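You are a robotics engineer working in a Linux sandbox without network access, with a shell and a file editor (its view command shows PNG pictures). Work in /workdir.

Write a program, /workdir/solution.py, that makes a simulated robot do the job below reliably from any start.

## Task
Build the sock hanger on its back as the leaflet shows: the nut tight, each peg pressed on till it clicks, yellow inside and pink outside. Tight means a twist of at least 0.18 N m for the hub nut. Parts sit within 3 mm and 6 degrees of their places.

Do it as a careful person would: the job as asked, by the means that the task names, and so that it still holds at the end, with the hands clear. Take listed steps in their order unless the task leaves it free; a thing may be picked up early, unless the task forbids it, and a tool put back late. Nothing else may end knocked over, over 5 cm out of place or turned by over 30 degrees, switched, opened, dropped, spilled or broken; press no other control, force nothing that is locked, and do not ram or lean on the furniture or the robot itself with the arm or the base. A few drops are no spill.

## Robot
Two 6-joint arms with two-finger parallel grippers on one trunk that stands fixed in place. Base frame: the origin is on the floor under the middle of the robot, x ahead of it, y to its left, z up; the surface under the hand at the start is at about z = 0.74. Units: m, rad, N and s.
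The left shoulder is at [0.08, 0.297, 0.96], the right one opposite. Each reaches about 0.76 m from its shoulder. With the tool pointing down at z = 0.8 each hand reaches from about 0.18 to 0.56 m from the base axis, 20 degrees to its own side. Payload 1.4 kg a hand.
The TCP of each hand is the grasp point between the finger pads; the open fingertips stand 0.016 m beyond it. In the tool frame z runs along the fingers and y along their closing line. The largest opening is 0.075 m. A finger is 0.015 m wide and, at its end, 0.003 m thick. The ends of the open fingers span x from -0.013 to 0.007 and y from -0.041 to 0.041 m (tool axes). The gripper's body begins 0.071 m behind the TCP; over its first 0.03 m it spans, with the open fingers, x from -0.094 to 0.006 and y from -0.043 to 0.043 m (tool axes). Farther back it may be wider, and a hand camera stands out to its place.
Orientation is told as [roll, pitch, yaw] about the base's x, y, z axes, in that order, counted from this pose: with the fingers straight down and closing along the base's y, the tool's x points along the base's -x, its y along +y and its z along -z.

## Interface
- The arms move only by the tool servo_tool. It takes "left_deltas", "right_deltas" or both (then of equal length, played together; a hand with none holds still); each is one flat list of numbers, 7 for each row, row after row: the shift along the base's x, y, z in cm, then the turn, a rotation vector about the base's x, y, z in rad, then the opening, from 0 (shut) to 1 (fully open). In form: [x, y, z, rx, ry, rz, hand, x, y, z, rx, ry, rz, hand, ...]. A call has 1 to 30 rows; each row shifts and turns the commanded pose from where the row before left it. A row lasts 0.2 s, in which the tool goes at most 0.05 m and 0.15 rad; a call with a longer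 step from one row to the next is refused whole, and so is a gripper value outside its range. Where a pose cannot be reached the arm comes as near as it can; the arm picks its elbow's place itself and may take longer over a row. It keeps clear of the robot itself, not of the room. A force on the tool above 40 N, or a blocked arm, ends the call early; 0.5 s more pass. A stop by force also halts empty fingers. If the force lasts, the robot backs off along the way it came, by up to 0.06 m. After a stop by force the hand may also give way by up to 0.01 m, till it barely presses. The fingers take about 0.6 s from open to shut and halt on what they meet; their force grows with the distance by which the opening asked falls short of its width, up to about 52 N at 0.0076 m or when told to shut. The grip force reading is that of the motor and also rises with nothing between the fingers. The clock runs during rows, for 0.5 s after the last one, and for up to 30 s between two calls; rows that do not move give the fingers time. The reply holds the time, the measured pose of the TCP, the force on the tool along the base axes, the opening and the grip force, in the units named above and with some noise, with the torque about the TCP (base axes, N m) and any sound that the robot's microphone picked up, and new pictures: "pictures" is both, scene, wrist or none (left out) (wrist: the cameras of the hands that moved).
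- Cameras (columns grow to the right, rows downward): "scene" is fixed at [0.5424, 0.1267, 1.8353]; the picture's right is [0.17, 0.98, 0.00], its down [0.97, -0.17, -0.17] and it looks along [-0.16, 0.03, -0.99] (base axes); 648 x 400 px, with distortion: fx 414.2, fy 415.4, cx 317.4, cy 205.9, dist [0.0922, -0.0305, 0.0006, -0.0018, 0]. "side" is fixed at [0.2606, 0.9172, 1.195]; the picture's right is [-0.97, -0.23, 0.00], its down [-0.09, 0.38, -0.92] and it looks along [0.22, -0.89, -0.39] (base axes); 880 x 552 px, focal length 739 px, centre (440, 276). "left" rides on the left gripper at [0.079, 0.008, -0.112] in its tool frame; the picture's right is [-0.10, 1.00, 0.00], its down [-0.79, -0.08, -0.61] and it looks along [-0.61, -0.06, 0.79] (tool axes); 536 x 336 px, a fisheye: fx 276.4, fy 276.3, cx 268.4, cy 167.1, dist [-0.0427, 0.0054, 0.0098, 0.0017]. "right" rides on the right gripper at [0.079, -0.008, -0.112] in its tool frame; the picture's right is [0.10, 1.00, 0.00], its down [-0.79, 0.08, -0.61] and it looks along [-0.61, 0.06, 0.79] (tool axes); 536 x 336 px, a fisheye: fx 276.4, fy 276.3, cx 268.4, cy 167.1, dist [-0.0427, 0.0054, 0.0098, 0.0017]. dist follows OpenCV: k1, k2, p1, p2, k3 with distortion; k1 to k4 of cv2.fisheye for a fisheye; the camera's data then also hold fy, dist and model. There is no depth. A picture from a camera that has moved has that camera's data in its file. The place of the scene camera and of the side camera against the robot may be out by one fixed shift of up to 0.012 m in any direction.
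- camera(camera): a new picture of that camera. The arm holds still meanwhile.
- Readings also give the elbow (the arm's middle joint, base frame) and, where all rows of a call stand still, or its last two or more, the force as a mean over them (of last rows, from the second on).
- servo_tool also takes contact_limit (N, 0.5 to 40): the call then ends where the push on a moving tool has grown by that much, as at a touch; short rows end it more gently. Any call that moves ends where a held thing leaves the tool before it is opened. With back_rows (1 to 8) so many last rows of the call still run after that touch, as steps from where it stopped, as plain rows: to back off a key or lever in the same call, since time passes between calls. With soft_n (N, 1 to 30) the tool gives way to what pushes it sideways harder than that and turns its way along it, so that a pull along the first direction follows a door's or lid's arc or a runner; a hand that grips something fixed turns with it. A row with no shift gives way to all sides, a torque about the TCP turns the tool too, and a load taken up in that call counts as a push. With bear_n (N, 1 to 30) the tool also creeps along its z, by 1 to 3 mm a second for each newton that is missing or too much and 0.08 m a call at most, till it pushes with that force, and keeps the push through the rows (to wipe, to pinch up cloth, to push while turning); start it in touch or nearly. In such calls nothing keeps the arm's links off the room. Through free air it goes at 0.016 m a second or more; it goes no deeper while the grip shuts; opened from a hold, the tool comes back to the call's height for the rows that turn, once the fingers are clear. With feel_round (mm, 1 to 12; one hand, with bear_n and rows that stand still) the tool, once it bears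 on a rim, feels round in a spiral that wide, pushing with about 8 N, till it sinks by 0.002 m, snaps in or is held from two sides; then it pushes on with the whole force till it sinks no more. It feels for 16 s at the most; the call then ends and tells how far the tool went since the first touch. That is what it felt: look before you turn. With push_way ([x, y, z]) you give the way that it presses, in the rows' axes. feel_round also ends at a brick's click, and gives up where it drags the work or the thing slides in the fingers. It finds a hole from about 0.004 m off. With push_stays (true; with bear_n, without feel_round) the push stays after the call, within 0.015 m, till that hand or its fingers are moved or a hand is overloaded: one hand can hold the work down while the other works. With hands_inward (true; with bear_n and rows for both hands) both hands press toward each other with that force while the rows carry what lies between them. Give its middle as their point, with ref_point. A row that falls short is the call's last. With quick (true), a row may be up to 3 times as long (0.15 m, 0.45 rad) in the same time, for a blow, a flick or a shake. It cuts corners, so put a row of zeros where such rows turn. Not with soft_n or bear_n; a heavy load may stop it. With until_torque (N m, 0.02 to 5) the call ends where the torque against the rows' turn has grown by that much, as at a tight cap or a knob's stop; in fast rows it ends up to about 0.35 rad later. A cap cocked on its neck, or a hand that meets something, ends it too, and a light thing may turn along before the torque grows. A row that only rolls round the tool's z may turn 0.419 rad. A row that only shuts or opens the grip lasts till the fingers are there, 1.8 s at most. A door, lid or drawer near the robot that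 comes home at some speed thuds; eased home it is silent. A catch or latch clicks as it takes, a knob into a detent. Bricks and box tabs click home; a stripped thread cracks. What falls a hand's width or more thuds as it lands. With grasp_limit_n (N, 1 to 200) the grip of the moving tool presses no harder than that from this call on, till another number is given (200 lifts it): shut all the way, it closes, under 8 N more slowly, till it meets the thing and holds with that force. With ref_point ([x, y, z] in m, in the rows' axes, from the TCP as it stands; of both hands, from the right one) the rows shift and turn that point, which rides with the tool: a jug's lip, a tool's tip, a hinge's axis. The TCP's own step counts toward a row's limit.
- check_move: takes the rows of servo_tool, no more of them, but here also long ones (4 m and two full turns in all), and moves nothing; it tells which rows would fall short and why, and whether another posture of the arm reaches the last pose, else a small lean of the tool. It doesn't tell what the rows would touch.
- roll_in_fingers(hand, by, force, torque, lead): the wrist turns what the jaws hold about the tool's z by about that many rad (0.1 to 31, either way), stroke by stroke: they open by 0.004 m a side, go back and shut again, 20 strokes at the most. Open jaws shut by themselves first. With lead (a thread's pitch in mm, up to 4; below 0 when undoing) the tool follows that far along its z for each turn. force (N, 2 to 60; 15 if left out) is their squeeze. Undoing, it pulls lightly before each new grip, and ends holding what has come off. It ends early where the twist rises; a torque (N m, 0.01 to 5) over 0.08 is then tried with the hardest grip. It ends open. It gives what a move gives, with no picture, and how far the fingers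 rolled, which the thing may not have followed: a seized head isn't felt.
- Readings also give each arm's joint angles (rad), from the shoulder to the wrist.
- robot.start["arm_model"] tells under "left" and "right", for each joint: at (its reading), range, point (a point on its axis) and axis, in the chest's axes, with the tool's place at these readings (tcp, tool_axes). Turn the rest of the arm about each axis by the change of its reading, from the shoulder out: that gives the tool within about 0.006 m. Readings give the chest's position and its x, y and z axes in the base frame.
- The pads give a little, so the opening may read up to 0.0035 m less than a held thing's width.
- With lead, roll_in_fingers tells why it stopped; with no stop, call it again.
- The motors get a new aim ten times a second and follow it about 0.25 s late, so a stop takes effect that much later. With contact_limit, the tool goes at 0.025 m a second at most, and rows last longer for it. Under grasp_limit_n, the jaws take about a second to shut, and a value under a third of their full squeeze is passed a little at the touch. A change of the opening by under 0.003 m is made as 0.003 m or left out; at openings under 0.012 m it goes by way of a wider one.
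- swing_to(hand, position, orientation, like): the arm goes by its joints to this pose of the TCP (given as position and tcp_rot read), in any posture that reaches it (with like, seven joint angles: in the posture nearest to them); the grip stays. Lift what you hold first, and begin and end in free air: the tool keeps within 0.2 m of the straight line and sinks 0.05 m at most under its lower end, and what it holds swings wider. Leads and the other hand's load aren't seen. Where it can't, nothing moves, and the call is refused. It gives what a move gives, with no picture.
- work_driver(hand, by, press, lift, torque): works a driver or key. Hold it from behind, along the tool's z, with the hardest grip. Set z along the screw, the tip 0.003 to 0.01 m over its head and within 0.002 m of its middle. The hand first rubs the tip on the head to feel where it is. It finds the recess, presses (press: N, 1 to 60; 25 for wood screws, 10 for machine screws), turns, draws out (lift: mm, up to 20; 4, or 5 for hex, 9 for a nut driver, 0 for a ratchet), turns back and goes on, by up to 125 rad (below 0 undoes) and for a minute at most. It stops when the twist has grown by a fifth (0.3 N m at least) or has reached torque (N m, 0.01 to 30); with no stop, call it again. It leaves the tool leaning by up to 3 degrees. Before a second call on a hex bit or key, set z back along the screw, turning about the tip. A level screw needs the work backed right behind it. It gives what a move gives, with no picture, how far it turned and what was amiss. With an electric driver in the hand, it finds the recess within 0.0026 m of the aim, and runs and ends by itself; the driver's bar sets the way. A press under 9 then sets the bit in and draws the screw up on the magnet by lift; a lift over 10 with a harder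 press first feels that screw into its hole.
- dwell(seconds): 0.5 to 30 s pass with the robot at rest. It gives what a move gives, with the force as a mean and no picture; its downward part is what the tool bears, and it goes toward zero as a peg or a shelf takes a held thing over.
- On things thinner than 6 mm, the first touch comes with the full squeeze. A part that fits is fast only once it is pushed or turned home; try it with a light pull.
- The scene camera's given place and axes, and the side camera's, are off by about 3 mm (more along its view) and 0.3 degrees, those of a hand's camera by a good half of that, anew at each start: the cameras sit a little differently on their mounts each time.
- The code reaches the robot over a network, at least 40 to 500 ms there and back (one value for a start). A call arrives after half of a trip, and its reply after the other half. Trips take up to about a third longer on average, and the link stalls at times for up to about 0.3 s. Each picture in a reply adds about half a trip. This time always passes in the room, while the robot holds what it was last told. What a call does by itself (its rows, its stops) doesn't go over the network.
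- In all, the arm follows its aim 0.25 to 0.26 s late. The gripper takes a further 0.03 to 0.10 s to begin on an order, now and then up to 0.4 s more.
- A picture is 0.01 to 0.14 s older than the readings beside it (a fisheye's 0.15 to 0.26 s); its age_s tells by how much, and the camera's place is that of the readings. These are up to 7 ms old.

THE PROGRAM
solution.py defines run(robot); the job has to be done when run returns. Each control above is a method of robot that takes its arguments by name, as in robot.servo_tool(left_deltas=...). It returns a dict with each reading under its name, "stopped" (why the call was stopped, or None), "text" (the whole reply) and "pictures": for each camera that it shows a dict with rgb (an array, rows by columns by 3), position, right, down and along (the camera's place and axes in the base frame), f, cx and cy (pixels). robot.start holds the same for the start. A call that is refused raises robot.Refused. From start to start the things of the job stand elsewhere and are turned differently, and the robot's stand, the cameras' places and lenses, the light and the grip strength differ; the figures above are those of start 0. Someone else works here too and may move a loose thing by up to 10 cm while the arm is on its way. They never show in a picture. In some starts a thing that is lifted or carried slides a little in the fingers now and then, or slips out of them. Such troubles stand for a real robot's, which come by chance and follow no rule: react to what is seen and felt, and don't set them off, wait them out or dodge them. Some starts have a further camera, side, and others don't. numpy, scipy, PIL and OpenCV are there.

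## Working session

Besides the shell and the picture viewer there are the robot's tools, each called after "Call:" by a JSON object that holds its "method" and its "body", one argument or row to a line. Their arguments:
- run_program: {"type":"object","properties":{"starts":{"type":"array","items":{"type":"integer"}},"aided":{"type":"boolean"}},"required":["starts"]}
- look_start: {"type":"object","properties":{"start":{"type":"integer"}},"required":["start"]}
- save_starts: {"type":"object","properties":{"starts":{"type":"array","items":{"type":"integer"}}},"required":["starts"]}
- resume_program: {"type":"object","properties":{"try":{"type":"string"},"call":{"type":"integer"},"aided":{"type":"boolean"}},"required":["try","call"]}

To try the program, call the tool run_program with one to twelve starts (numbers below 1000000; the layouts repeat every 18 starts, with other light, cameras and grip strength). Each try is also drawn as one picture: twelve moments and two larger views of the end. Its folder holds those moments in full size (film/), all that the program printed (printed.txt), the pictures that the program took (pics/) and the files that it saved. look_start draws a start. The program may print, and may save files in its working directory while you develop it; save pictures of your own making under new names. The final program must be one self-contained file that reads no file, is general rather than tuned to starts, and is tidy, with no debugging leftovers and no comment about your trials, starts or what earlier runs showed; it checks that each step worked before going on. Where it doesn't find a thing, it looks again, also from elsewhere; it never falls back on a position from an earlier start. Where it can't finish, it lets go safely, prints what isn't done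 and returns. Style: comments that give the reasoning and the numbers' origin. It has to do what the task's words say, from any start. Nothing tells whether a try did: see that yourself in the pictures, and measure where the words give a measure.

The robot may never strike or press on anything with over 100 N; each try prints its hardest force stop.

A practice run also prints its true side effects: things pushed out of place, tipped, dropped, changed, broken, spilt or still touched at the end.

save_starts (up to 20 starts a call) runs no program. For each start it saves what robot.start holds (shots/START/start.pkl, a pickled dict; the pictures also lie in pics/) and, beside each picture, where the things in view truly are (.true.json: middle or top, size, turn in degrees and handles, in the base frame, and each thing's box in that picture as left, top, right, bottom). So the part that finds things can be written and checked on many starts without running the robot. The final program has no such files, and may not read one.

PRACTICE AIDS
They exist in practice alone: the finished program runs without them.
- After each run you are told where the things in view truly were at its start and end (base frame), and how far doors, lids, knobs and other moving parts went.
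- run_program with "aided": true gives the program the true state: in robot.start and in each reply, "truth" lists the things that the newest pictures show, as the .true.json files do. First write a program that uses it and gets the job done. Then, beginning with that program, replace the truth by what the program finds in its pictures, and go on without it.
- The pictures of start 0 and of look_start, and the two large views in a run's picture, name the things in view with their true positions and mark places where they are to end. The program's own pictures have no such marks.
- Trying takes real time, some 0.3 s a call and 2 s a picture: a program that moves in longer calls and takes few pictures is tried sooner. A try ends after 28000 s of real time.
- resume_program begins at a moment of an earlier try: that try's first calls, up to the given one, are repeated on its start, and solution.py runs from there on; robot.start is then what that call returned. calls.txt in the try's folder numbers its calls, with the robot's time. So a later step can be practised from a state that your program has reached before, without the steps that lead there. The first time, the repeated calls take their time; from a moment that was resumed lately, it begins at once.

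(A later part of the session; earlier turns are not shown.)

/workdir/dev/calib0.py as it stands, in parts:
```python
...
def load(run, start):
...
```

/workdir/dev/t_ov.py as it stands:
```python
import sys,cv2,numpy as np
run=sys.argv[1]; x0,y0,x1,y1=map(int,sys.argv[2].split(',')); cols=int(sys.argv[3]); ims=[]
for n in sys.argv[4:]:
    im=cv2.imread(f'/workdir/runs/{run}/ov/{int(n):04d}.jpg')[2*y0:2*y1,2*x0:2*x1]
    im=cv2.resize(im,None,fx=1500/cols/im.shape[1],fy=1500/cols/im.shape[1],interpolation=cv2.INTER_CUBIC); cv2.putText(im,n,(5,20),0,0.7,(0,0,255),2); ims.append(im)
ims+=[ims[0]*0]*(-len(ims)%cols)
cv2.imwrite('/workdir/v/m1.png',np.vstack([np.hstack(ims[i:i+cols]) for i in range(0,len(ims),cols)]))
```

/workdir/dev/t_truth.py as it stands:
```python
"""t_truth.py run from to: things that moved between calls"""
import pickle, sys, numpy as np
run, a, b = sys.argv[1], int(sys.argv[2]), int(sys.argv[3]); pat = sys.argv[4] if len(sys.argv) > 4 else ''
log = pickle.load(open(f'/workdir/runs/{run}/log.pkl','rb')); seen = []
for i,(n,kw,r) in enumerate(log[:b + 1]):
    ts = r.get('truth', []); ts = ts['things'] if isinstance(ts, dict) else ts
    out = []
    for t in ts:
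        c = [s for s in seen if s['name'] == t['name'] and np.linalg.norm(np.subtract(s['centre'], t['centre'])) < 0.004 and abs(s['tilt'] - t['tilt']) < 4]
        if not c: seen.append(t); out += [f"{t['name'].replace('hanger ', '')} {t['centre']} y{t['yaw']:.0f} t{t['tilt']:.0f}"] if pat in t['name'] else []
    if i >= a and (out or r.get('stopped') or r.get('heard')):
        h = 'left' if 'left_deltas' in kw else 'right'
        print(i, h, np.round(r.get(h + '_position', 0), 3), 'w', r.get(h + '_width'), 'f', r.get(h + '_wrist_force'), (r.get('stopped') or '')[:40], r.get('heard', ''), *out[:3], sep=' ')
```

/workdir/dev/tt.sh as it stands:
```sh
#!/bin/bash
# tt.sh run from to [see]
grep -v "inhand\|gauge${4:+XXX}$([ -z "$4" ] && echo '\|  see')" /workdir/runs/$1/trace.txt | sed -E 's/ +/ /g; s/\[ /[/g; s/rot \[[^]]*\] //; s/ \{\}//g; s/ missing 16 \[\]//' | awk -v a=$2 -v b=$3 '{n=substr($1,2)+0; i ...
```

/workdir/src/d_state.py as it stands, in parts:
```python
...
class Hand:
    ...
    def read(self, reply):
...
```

```bash
cd /workdir/dev; bash tt.sh 030_start4 20 231 | grep -v "look_at"; echo; bash tt.sh 030_start13 20 260 | grep -v "look_at\|PRESS"
```

```text
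[22 t64] take teal hub right cost 1.1 at [563.03 -59.18 747.01] yaw -29 tilt 0 lean 34 w 16 to [496.12 100.47 747. ] yaw -0 tilt 0
[24 t69] take teal hub right cost 1.3 at [587.28 -14.82 747.01] yaw -30 tilt 0 lean 34 w 16 to [496.12 100.47 747. ] yaw -0 tilt 0
[35 t88] put_down teal hub [496.12 100.47 747. ] yaw -0 tilt 0
[36 t90] MISHAP the teal hub slipped out
[41 t104] take teal hub left cost 0.4 at [492.54 101.64 747. ] yaw -5 tilt 0 lean 17 w 16 to [496.12 100.47 747. ] yaw -0 tilt 0
[52 t122] put_down teal hub [496.12 100.47 747. ] yaw -0 tilt 0
[62 t139] take white arm left cost 0.9 at [408.8 175.46 746.98] yaw 0 tilt 0 lean 9 w 13 to [475.13 80.83 747. ] yaw -136 tilt 0
[79 t166] MISHAP the hanger is not clearly seen
[81 t170] put_down white arm [350.63 -12.25 740. ] yaw -87 tilt 0
[87 t182] take teal hub left cost 0.7 at [583.78 150.2 746.98] yaw 17 tilt 0 lean 26 w 16 to [496.12 100.47 747. ] yaw -0 tilt 0
[95 t199] take white arm right cost 1.5 at [349.48 -9.48 740. ] yaw -88 tilt 0 lean 17 w 13 to [475.79 82.14 747. ] yaw -135 tilt 0
[107 t226] MISHAP the white arm slipped out
[112 t233] take white arm left cost 1.8 at [427.95 49.26 746.99] yaw -108 tilt 0 lean 9 w 13 to [476.65 120.07 746.98] yaw 134 tilt 0
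[125 t262] MISHAP the teal hub is no longer where it was
[130 t269] put_down white arm [340.43 -103.33 740. ] yaw 90 tilt 0
[138 t286] take white arm left cost 2.0 at [342.95 -104.04 739.99] yaw 90 tilt 0 lean 9 w 13 to [476.05 119.58 746.99] yaw 134 tilt 0
[155 t314] PRESS arm 6 [-0.33 -0.3 12.57] -> [-0.09 -0.01 -1.64] depth 11.2 f 4.1
[156 t316] PRESS arm 6 [-0.09 -0.01 -1.64] -> [-0.05 -0.15 -1.84] depth 10.9 f 7.9
[160 t321] MISHAP the white arm is out of reach
[165 t330] MISHAP the white arm is out of reach
[170 t340] MISHAP the white arm is out of reach
[175 t350] MISHAP the white arm is out of reach
[180 t360] MISHAP the white arm is out of reach
[185 t369] take white arm left cost 3.1 at [315.02 239.16 746.24] yaw -80 tilt 90 lean 90 w 16 to [391.63 -61.03 756.18] yaw 4 tilt 30
[187 t377] MISHAP the white arm is out of reach
[192 t389] take white arm left cost 4.5 at [360.42 221.89 746.3 ] yaw -85 tilt 89 lean 90 w 16 to [351.99 -29.24 746.35] yaw -86 tilt 90
[202 t405] MISHAP the fingers have come down on something
[206 t412] take white arm left cost 5.9 at [360.36 221.33 745.5 ] yaw -85 tilt 90 lean 90 w 16 to [351.94 -29.25 746.35] yaw -86 tilt 90
[212 t424] MISHAP the fingers have come down on something
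[216 t431] MISHAP the white arm is out of reach
[220 t438] take white arm left cost 6.6 at [360.15 221.93 746.1 ] yaw -85 tilt 89 lean 90 w 16 to [351.9 -29.29 746.35] yaw -86 tilt 90
[229 t452] MISHAP the fingers have come down on something

[22 t64] take teal hub right cost 0.3 at [371.56 -161.73 746.99] yaw -18 tilt 0 lean 9 w 16 to [341.74 -83.36 747. ] yaw 90 tilt 0
[33 t81] MISHAP the fingers have come down on something
[34 t82] take teal hub right cost 0.3 at [371.87 -162.3 746.97] yaw -18 tilt 0 lean 0 w 16 to [341.74 -83.36 747. ] yaw 90 tilt 0
[47 t97] MISHAP the fingers have come down on something
[48 t99] take teal hub right cost 0.3 at [371.9 -162.01 746.96] yaw -18 tilt 0 lean 0 w 16 to [341.74 -83.36 747. ] yaw 90 tilt 0
[60 t113] MISHAP the fingers have come down on something
[61 t115] take teal hub right cost 0.3 at [371.62 -161.82 746.96] yaw -18 tilt 0 lean 9 w 16 to [341.74 -83.36 747. ] yaw 90 tilt 0
[72 t130] MISHAP the fingers have come down on something
[73 t131] take teal hub right cost 0.4 at [371.65 -161.47 746.98] yaw -18 tilt 0 lean 17 w 16 to [341.74 -83.36 747. ] yaw 90 tilt 0
[84 t146] put_down teal hub [341.74 -83.36 747. ] yaw 90 tilt 0
[92 t165] take white arm left cost 0.8 at [254.55 72.38 746.96] yaw -0 tilt 0 lean 0 w 13 to [362.77 -65.11 747.01] yaw 44 tilt 0
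[118 t215] take white arm right cost 2.1 at [291.66 -141.52 746.98] yaw 166 tilt 0 lean 9 w 13 to [362.48 -103.07 747.01] yaw -46 tilt 0
[149 t274] take white arm right cost 2.2 at [348.75 -329.12 746.85] yaw -168 tilt 0 lean 9 w 13 to [324.28 -103.16 746.99] yaw -135 tilt 0
[172 t313] take white arm left cost 4.4 at [129.04 78.46 740.11] yaw 26 tilt 6 lean 9 w 13 to [285.4 89.19 747. ] yaw -18 tilt 0
[185 t344] take white arm left cost 2.5 at [283.44 152.67 752.85] yaw -159 tilt 7 lean 9 w 13 to [285.35 64.79 747. ] yaw 107 tilt 0
[193 t357] MISHAP the fingers have come down on something
[197 t364] take white arm left cost 3.4 at [283.29 152.09 752.1 ] yaw -159 tilt 7 lean 9 w 13 to [377.74 77.63 747. ] yaw 162 tilt 0
[205 t376] MISHAP the fingers have come down on something
[209 t382] take white arm left cost 4.1 at [282.98 152.1 753.15] yaw -159 tilt 7 lean 9 w 13 to [377.74 77.6 747. ] yaw 162 tilt 0
[221 t398] put_down white arm [377.74 77.6 747. ] yaw 162 tilt 0
[223 t403] MISHAP the white arm slipped out
[248 t453] take white arm left cost 4.9 at [282.44 149.91 751.29] yaw -158 tilt 8 lean 9 w 13 to [377.63 77.66 747. ] yaw 162 tilt 0
[256 t466] put_down white arm [377.63 77.66 747. ] yaw 162 tilt 0
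```

```bash
cd /workdir/dev; cat > t_calls.py <<'EOF'
"""t_calls.py run from to"""
import pickle, sys, numpy as np
np.set_printoptions(precision=1, suppress=True, linewidth=170)
run, a, b = sys.argv[1], int(sys.argv[2]), int(sys.argv[3]); log = pickle.load(open(f'/workdir/runs/{run}/log.pkl', 'rb'))
base = int(open(f'/workdir/runs/{run}/trace.txt').read(12).split()[0][1:]) if log[0][2]['t'] > 0 else 0
for k in range(a, b + 1):
    n, kw, r = log[k - base]; h = 'left' if 'left_deltas' in kw else 'right'
    if n != 'servo_tool': continue
    d = np.reshape(kw[h + '_deltas'], (-1, 7))
    print(k, h[0], d[:, :3].sum(0) * 10, d[-1, 6].round(2), np.array(r[h + '_position']) * 1e3, r[h + '_wrist_force'], r[h + '_width'], kw.get('bear_n', ''), r.get('heard', ''), (r['stopped'] or '')[:60])
EOF
bash tt.sh 030_start12 20 480 | grep -v "look_at" | cut -c1-130
```

```text
[23 t70] take teal hub left cost 0.4 at [495.97 146.32 746.99] yaw -80 tilt 0 lean 17 w 16 to [438.6 -29.42 747. ] yaw -90 tilt 0
[32 t86] put_down teal hub [438.6 -29.42 747. ] yaw -90 tilt 0
[42 t108] take white arm right cost 0.8 at [359.88 -152.17 746.96] yaw -22 tilt 0 lean 9 w 13 to [419.51 -11.39 747. ] yaw 135 til
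[59 t137] PRESS arm 6 [0.33 0.41 13.03] -> [-1.55 -0.15 -0.16] depth 9.8 f 3.7
[60 t140] PRESS arm 6 [-1.55 -0.15 -0.16] -> [-1.3 -0.31 -0.27] depth 9.2 f 8.2
[66 t151] take white arm left cost 2.0 at [376.89 154.83 746.86] yaw -153 tilt 0 lean 9 w 13 to [283.21 21.15 740. ] yaw -86 tilt 
[70 t166] take white arm left cost 1.6 at [264.11 95.87 744.65] yaw 27 tilt 0 lean 9 w 13 to [283.31 21.19 740. ] yaw -86 tilt 0
[78 t183] put_down white arm [283.31 21.19 740. ] yaw -86 tilt 0
[80 t188] MISHAP the white arm slipped out
[209 t557] take white arm left cost 1.0 at [351.9 276.29 746.81] yaw -0 tilt 0 lean 9 w 13 to [420.1 -49.6 746.83] yaw -135 tilt 0
[219 t577] MISHAP the white arm slipped out
[224 t586] take white arm left cost 1.0 at [351.73 226.51 746.92] yaw -0 tilt 0 lean 9 w 13 to [420.11 -49.6 746.83] yaw -135 tilt
[235 t608] MISHAP the white arm slipped out
[240 t617] take white arm left cost 2.7 at [425.26 167.11 746.99] yaw -64 tilt 0 lean 17 w 13 to [297.35 181.23 740. ] yaw -97 til
[252 t635] put_down white arm [297.35 181.23 740. ] yaw -97 tilt 0
[258 t646] take white arm right cost 1.4 at [296.83 182.84 740. ] yaw -97 tilt 0 lean 17 w 13 to [420.12 -49.66 746.83] yaw -135 t
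[277 t682] PRESS arm 6 [-0.49 -0.11 13.74] -> [0.35 -0.62 -1.11] depth 10.6 f 4.8
[278 t684] PRESS arm 6 [0.35 -0.62 -1.11] -> [0.09 -0.58 -0.8 ] depth 9.8 f 8.2
[282 t688] take white arm left cost 1.8 at [371.87 205.58 746.57] yaw -21 tilt 2 lean 17 w 13 to [458.24 -11.44 746.8 ] yaw 45 til
[305 t722] PRESS arm 6 [-0.12 -0.42 14.19] -> [0.52 0.13 -1.49] depth 11.0 f 4.7
[306 t725] PRESS arm 6 [0.52 0.13 -1.49] -> [0.31 0.09 -1.8 ] depth 10.8 f 7.9
[313 t740] take teal hook right cost 2.4 at [547.06 -149.83 747. ] yaw -89 tilt 0 lean 34 w 13 to [425.66 158.75 747. ] yaw -145 t
[324 t756] put_down teal hook [425.66 158.75 747. ] yaw -145 tilt 0
[330 t769] take white arm right cost 3.6 at [279.2 -115.71 746.32] yaw 92 tilt 90 lean 90 w 16 to [333.59 309.6 756.18] yaw -26 ti
[339 t783] put_down white arm [333.59 309.6 756.18] yaw -26 tilt 30
[346 t799] take white arm left cost 4.1 at [478. 245.93 753.34] yaw 153 tilt 90 lean 90 w 16 to [342.8 284.68 753.35] yaw 86 tilt 
[357 t824] put_down white arm [342.8 284.68 753.35] yaw 86 tilt 90
[364 t838] take white arm left cost 3.9 at [343.86 283.02 753.35] yaw 85 tilt 90 lean 90 w 16 to [430.38 203.03 756.18] yaw -12 ti
[373 t856] put_down white arm [430.38 203.03 756.18] yaw -12 tilt 30
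[380 t872] take white arm left cost 1.3 at [470.14 222.79 746.99] yaw -28 tilt 0 lean 26 w 13 to [459.27 -49.65 746.82] yaw -45 ti
[382 t876] take white arm left cost 2.7 at [581.03 166.43 747.03] yaw 167 tilt 0 lean 26 w 13 to [283.15 -52.8 740. ] yaw 90 tilt 
[392 t890] put_down white arm [283.15 -52.8 740. ] yaw 90 tilt 0
[398 t902] take white arm right cost 1.0 at [283.13 -53.01 740. ] yaw 90 tilt 0 lean 17 w 13 to [458.94 -49.66 746.81] yaw -45 til
[411 t930] MISHAP the white arm is not clearly seen in the fingers
[412 t932] put_down white arm [295.18 -230.84 740. ] yaw 93 tilt 0
[420 t951] take white arm right cost 1.7 at [295.76 -231.93 740. ] yaw 93 tilt 0 lean 9 w 13 to [458.85 -49.48 746.78] yaw -45 til
[431 t971] MISHAP the white arm is not clearly seen in the fingers
[432 t972] put_down white arm [507.64 -165.69 747. ] yaw -80 tilt 0
[441 t989] take white arm right cost 2.3 at [509.99 -164.79 747. ] yaw -79 tilt 0 lean 9 w 13 to [458.78 -49.62 746.75] yaw -45 ti
[457 t1014] PRESS arm 6 [0.51 -0.12 13.59] -> [0.61 -0.19 -0.65] depth 10.2 f 4.2
[458 t1017] PRESS arm 6 [0.61 -0.19 -0.65] -> [0.8 -0.24 -0.75] depth 9.8 f 7.9
[462 t1021] take teal hook right cost 2.0 at [422.93 159.27 746.91] yaw -144 tilt 0 lean 26 w 13 to [439.93 -57.28 746.69] yaw -90
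```

```bash
cd /workdir/dev; W=200 bash tt.sh 030_start12 373 470 see | grep "see" | cut -c1-150; grep inhand ../runs/030_start12/trace.txt | awk '{n=substr($1,2)+0; if(n>=398&&n<=460) print}' | cut -c1-150; python t_truth.py 030_start12 60 480 arm | cut -c1-200
```

```text
[380 t872] see left 0.2s ppeg:0.5/0.76 warm:0.8/0.72 wdisc:0.6/0.65 warm:0.9/0.65 thub:0.3/0.61
[382 t876] see left 0.8s warm:0.9/0.67 wdisc:1.0/0.81 warm:0.8/0.83 thub:0.7/0.68 warm:0.4/0.72 thook:0.4/0.75 warm:0.3/0.64
[384 t880] see left 0.2s wdisc:0.8/0.91 warm:0.9/0.83 warm:0.6/0.66 thub:0.3/0.63
[388 t884] see left 0.9s wdisc:1.0/0.86 warm:0.7/0.68 warm:0.8/0.81 thub:0.1/0.65
[398 t902] see left 0.2s thub:0.9/0.68 warm:0.7/0.70 warm:0.7/0.63 warm:0.6/0.99 warm:0.3/0.69
[401 t915] see right 0.2s warm:1.0/0.63 warm:0.8/0.76 thub:0.7/0.73 warm:0.8/0.85 thook:0.1/0.40 warm:0.3/0.96
[405 t919] see right 0.2s warm:1.0/0.62 warm:0.7/0.73 warm:0.8/0.71 thook:0.5/0.74 thub:0.5/0.68 warm:0.4/0.93
[411 t930] see right 0.2s warm*:0.6/0.26 warm:0.7/0.91 ypeg:1.0/0.87 ppeg:1.0/0.85 ppeg:0.5/0.43 ypeg:0.8/0.76 thub:0.4/0.61 warm:0.1/0.96
[411 t930] MISHAP the white arm is not clearly seen in the fingers
[418 t946] see right 0.2s ypeg:0.8/0.85 warm:0.9/0.70 warm:0.6/0.86 thub:0.4/0.88 warm:0.4/0.65 warm:0.8/0.64 ppeg:0.3/0.87
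[420 t951] see right 0.2s thub:0.8/0.80 thook:1.0/0.72 warm:0.8/0.88 ypeg:1.0/0.95 ppeg:1.0/0.92 ppeg:1.0/0.90 ypeg:1.0/0.92 warm:0.7/0.84 warm:0.5/0.
[422 t956] see right 0.5s ypeg:1.0/0.80 warm:1.0/0.63 warm:0.2/0.73 thub:0.4/0.89 warm:0.3/0.76 ppeg:0.4/0.86
[425 t959] see right 0.2s warm:1.0/0.60 warm:0.6/0.87 ypeg:0.8/0.86 thub:0.4/0.84 warm:0.1/0.75 ppeg:0.1/0.96
[431 t971] see right 0.3s warm*:0.5/0.26 warm:0.8/0.91 ypeg:1.0/0.87 ppeg:0.9/0.93 ppeg:0.7/0.42 ypeg:0.4/0.81 thub:0.4/0.54 warm:0.2/0.96
[431 t971] MISHAP the white arm is not clearly seen in the fingers
[439 t985] see right 0.1s warm:1.0/0.71 ppeg:0.8/0.78 ypeg:1.0/0.89 ypeg:0.2/0.70 ppeg:1.0/0.80
[441 t989] see right 0.3s thub:0.8/0.77 thook:1.0/0.74 warm:0.8/0.84 ypeg:1.0/0.93 ppeg:1.0/0.91 warm:0.9/0.51 ppeg:1.0/0.86 ypeg:1.0/0.89 warm:0.7/0.
[443 t995] see right 0.2s ppeg:1.0/0.83 ppeg:1.0/0.81 ypeg:1.0/0.84 warm:0.8/0.79 ypeg:0.7/0.79 warm:0.5/0.67 thub:0.7/0.74 warm:0.5/0.67
[447 t1000] see right 0.8s ypeg:1.0/0.76 ppeg:1.0/0.77 warm:0.8/0.87 ppeg:0.9/0.66 ypeg:1.0/0.83 warm:0.3/0.63
[452 t1007] see right 0.2s warm*:0.5/0.82 thub:0.6/0.83 warm:1.0/0.86 warm:1.0/0.81 warm:0.1/0.86 thook:0.3/0.81 wdisc:1.0/0.77
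[455 t1011] see right 0.2s warm*:0.5/0.82 thub:0.2/0.33 warm:0.8/0.71 warm:0.7/0.83 warm:0.1/0.73 ypeg:0.7/0.91 ppeg:0.6/0.93
[462 t1021] see right 0.3s warm:0.8/0.76 ppeg:0.7/0.94 thub:0.8/0.34 ypeg:0.8/0.92 warm:0.6/0.69 warm:0.6/0.77 warm:0.4/0.85
[464 t1027] see right 0.2s warm:1.0/0.78 thook:0.8/0.78 ypeg:0.6/0.87 wdisc:1.0/0.48 ppeg:0.8/0.86 thub:0.3/0.78 warm:0.1/0.98
[469 t1033] see right 0.2s thook:1.0/0.71 warm:1.0/0.69 ypeg:0.8/0.86 wdisc:0.6/0.33 ppeg:0.7/0.84 warm:0.3/0.99 ypeg:0.6/0.85 thub:0.3/0.75
[411 t930]     inhand [49.4   0.06  5.38] err [ 26.22 -17.04  -0.35 180.    -0.17] carrier err [ 7.23 -0.64 -0.01 -0.02 -0.1 ] REL [25.02  1.83 -0.38]
[431 t971]     inhand [49.63  0.06 12.75] err [  26.14  -16.79    0.42 -179.32   -0.24] carrier err [ 7.2  -0.55  0.03 -0.09 -0.08] REL [24.88  1.86  
[452 t1007]     inhand [-48.94  -0.37  27.95] err [  24.96  -16.96   -1.7  -179.93    0.8 ] carrier err [ 7.37 -0.42  0.06 -0.07 -0.07] REL [24.13  0.
[455 t1011]     inhand [-48.87  -0.49  28.54] err [ 24.89 -17.69  -0.79 179.92   0.41] carrier err [ 7.37 -0.45  0.07 -0.08 -0.07] REL [24.58  0.17 -0
77 left [0.3   0.096 0.769] w 0.0122 f [-1.3, 1.3, 0.4]   arm [0.331, 0.124, 0.76] y27 t4
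78 left [0.299 0.097 0.793] w 0.012 f [1.1, 0.5, -1.5]   arm [0.33, 0.124, 0.783] y27 t4
79 left [ 0.278 -0.042  0.8  ] w 0.0 f [-1.1, -0.6, 1.9]   arm [0.271, -0.027, 0.746] y-88 t90
217 left [0.408 0.274 0.799] w 0.012 f [-0.9, 0.3, -2.1]   arm [0.424, 0.274, 0.781] y0 t1
218 left [0.444 0.028 0.841] w 0.0 f [-5.8, 4.3, -0.5]   arm [0.462, 0.108, 0.759] y-64 t0
233 left [0.408 0.22  0.799] w 0.012 f [0.1, -0.1, -2.2]   arm [0.423, 0.225, 0.782] y0 t0
234 left [0.436 0.118 0.84 ] w 0.0 f [-3.4, 1.8, 0.7]   arm [0.44, 0.181, 0.759] y-21 t0
252 left [0.446 0.117 0.793] w 0.012 f [-0.4, -0.1, -1.7]   arm [0.461, 0.108, 0.782] y-64 t0
253 left [0.287 0.12  0.798] w 0.012 f [0.5, 1.0, 2.3]   arm [0.298, 0.117, 0.786] y-97 t3
254 left [0.286 0.12  0.772] w 0.012 f [0.3, 0.5, 1.6]   arm [0.298, 0.117, 0.76] y-97 t3
255 left [0.287 0.12  0.772] w 0.0239 f [-0.4, 0.1, 0.3]   arm [0.298, 0.118, 0.752] y-97 t0
268 right [0.295 0.131 0.787] w 0.012 f [0.4, 0.2, -0.4]   arm [0.299, 0.117, 0.773] y-97 t0
269 right [ 0.435 -0.037  0.824] w 0.012 f [-2.7, -1.9, -0.3]   arm [0.43, -0.047, 0.814] y-135 t0
271 right [ 0.39  -0.086  0.816] w 0.012 f [0.2, 1.5, 0.3]   arm [0.385, -0.094, 0.807] y-135 t0
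272 right [ 0.389 -0.085  0.787] w 0.012 f [0.3, 0.4, 1.5]   arm [0.384, -0.095, 0.778] y-135 t0
274 right [ 0.387 -0.086  0.782] w 0.012 f [1.0, 0.2, 0.3]   arm [0.383, -0.096, 0.773] y-135 t0
277 right [ 0.387 -0.085  0.767] w 0.012 f [-0.8, -0.3, 9.6]   arm [0.383, -0.095, 0.759] y-135 t0
293 left [0.42  0.177 0.805] w 0.012 f [1.9, -0.8, -1.0]   arm [0.439, 0.18, 0.783] y-21 t2
294 left [0.492 0.    0.825] w 0.012 f [-7.3, 5.7, 0.1]   arm [0.509, 0.034, 0.804] y45 t1
297 left [0.494 0.001 0.799] w 0.012 f [3.5, -2.7, -0.4]   arm [0.511, 0.035, 0.778] y45 t0
299 left [0.495 0.    0.793] w 0.012 f [-3.3, 3.4, -0.4]   arm [0.512, 0.034, 0.773] y45 t0
305 left [0.494 0.001 0.778] w 0.012 f [1.0, -1.4, 7.0]   arm [0.512, 0.034, 0.759] y45 t0
339 right [ 0.275 -0.069  0.787] w 0.015 f [-0.4, -0.3, -2.2]   arm [0.272, -0.028, 0.77] y-88 t90
340 right [0.376 0.282 0.817] w 0.015 f [-1.9, -3.2, 1.3]   arm [0.427, 0.27, 0.8] y154 t31
341 right [0.379 0.286 0.776] w 0.015 f [-1.3, -2.7, 3.8]   arm [0.429, 0.274, 0.761] y154 t29
342 right [0.381 0.289 0.782] w 0.0269 f [-1.1, -1.4, 1.6]   arm [0.434, 0.285, 0.753] y153 t90
357 left [0.446 0.274 0.797] w 0.0147 f [0.4, 0.7, -1.8]   arm [0.433, 0.285, 0.776] y153 t90
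358 left [0.366 0.332 0.816] w 0.0147 f [-0.7, -0.4, 2.1]   arm [0.369, 0.344, 0.79] y86 t90
359 left [0.365 0.331 0.791] w 0.0147 f [-0.4, 0.7, 0.9]   arm [0.369, 0.344, 0.765] y86 t90
360 left [0.365 0.331 0.79 ] w 0.0269 f [-0.1, 0.6, 0.3]   arm [0.369, 0.344, 0.753] y86 t90
373 left [0.363 0.329 0.804] w 0.0147 f [1.0, -0.7, -2.7]   arm [0.367, 0.344, 0.777] y85 t89
374 left [0.479 0.204 0.814] w 0.0147 f [-1.8, -0.6, 1.2]   arm [0.502, 0.177, 0.805] y-13 t31
375 left [0.478 0.204 0.769] w 0.0147 f [-0.9, 0.2, 3.8]   arm [0.502, 0.177, 0.761] y-12 t29
376 left [0.477 0.201 0.772] w 0.0267 f [2.9, 1.8, 2.0]   arm [0.502, 0.178, 0.761] y-12 t25
377 left [0.485 0.237 0.785] w 0.0269 f [-3.2, -1.6, 0.8]   arm [0.504, 0.185, 0.759] y-13 t0
392 left [0.549 0.169 0.805] w 0.012 f [1.9, 0.1, -2.7]   arm [0.503, 0.186, 0.781] y-13 t0
393 left [ 0.278 -0.037  0.819] w 0.012 f [0.8, -1.9, 1.1]   arm [0.292, 0.034, 0.795] y-90 t0
394 left [ 0.277 -0.036  0.779] w 0.012 f [-1.3, 1.4, 2.0]   arm [0.291, 0.035, 0.756] y-90 t0
395 left [ 0.277 -0.036  0.778] w 0.0239 f [-1.8, 1.7, 1.1]   arm [0.291, 0.035, 0.752] y-90 t0
409 right [ 0.29  -0.007  0.787] w 0.012 f [0.2, 0.2, -1.4]   arm [0.292, 0.034, 0.775] y-89 t0
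410 right [ 0.502 -0.079  0.815] w 0.012 f [-6.6, -3.7, 0.0]   arm [0.532, -0.112, 0.805] y135 t0
412 right [ 0.501 -0.079  0.853] w 0.012 f [0.9, 0.0, -1.6]   arm [0.53, -0.113, 0.842] y135 t0
413 right [ 0.299 -0.186  0.798] w 0.012 f [-1.3, -0.3, 1.9]   arm [0.299, -0.141, 0.79] y-87 t0
414 right [ 0.3   -0.186  0.785] w 0.012 f [0.0, -0.4, 0.2]   arm [0.299, -0.142, 0.777] y-87 t0
415 right [ 0.299 -0.186  0.785] w 0.0239 f [-1.3, -0.9, 0.5]   arm [0.299, -0.141, 0.752] y-87 t0
433 right [ 0.528 -0.212  0.804] w 0.012 f [3.1, 0.5, 0.4]   arm [0.533, -0.254, 0.796] y101 t1
434 right [ 0.528 -0.212  0.78 ] w 0.012 f [-2.6, -0.5, -0.7]   arm [0.534, -0.254, 0.773] y101 t1
435 right [ 0.529 -0.213  0.78 ] w 0.0239 f [2.2, 0.5, 0.1]   arm [0.534, -0.254, 0.759] y101 t0
450 right [ 0.526 -0.22   0.791] w 0.012 f [-0.8, 0.2, -1.2]   arm [0.534, -0.254, 0.78] y100 t0
451 right [ 0.454 -0.036  0.826] w 0.012 f [3.0, 2.4, -0.4]   arm [0.481, -0.061, 0.813] y135 t1
454 right [ 0.501 -0.087  0.787] w 0.012 f [1.2, -0.4, 1.6]   arm [0.529, -0.113, 0.776] y135 t1
456 right [ 0.503 -0.087  0.783] w 0.012 f [3.0, 1.6, 0.6]   arm [0.53, -0.111, 0.771] y136 t1
457 right [ 0.503 -0.087  0.769] w 0.012 f [-0.4, 0.9, 7.2]   arm [0.53, -0.112, 0.759] y135 t0
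```

```bash
cd /workdir/dev; python t_ov.py 030_start12 60,0,476,260 3 380 382 384 401 420 441 443 452 462
```

```text
(no output)
```

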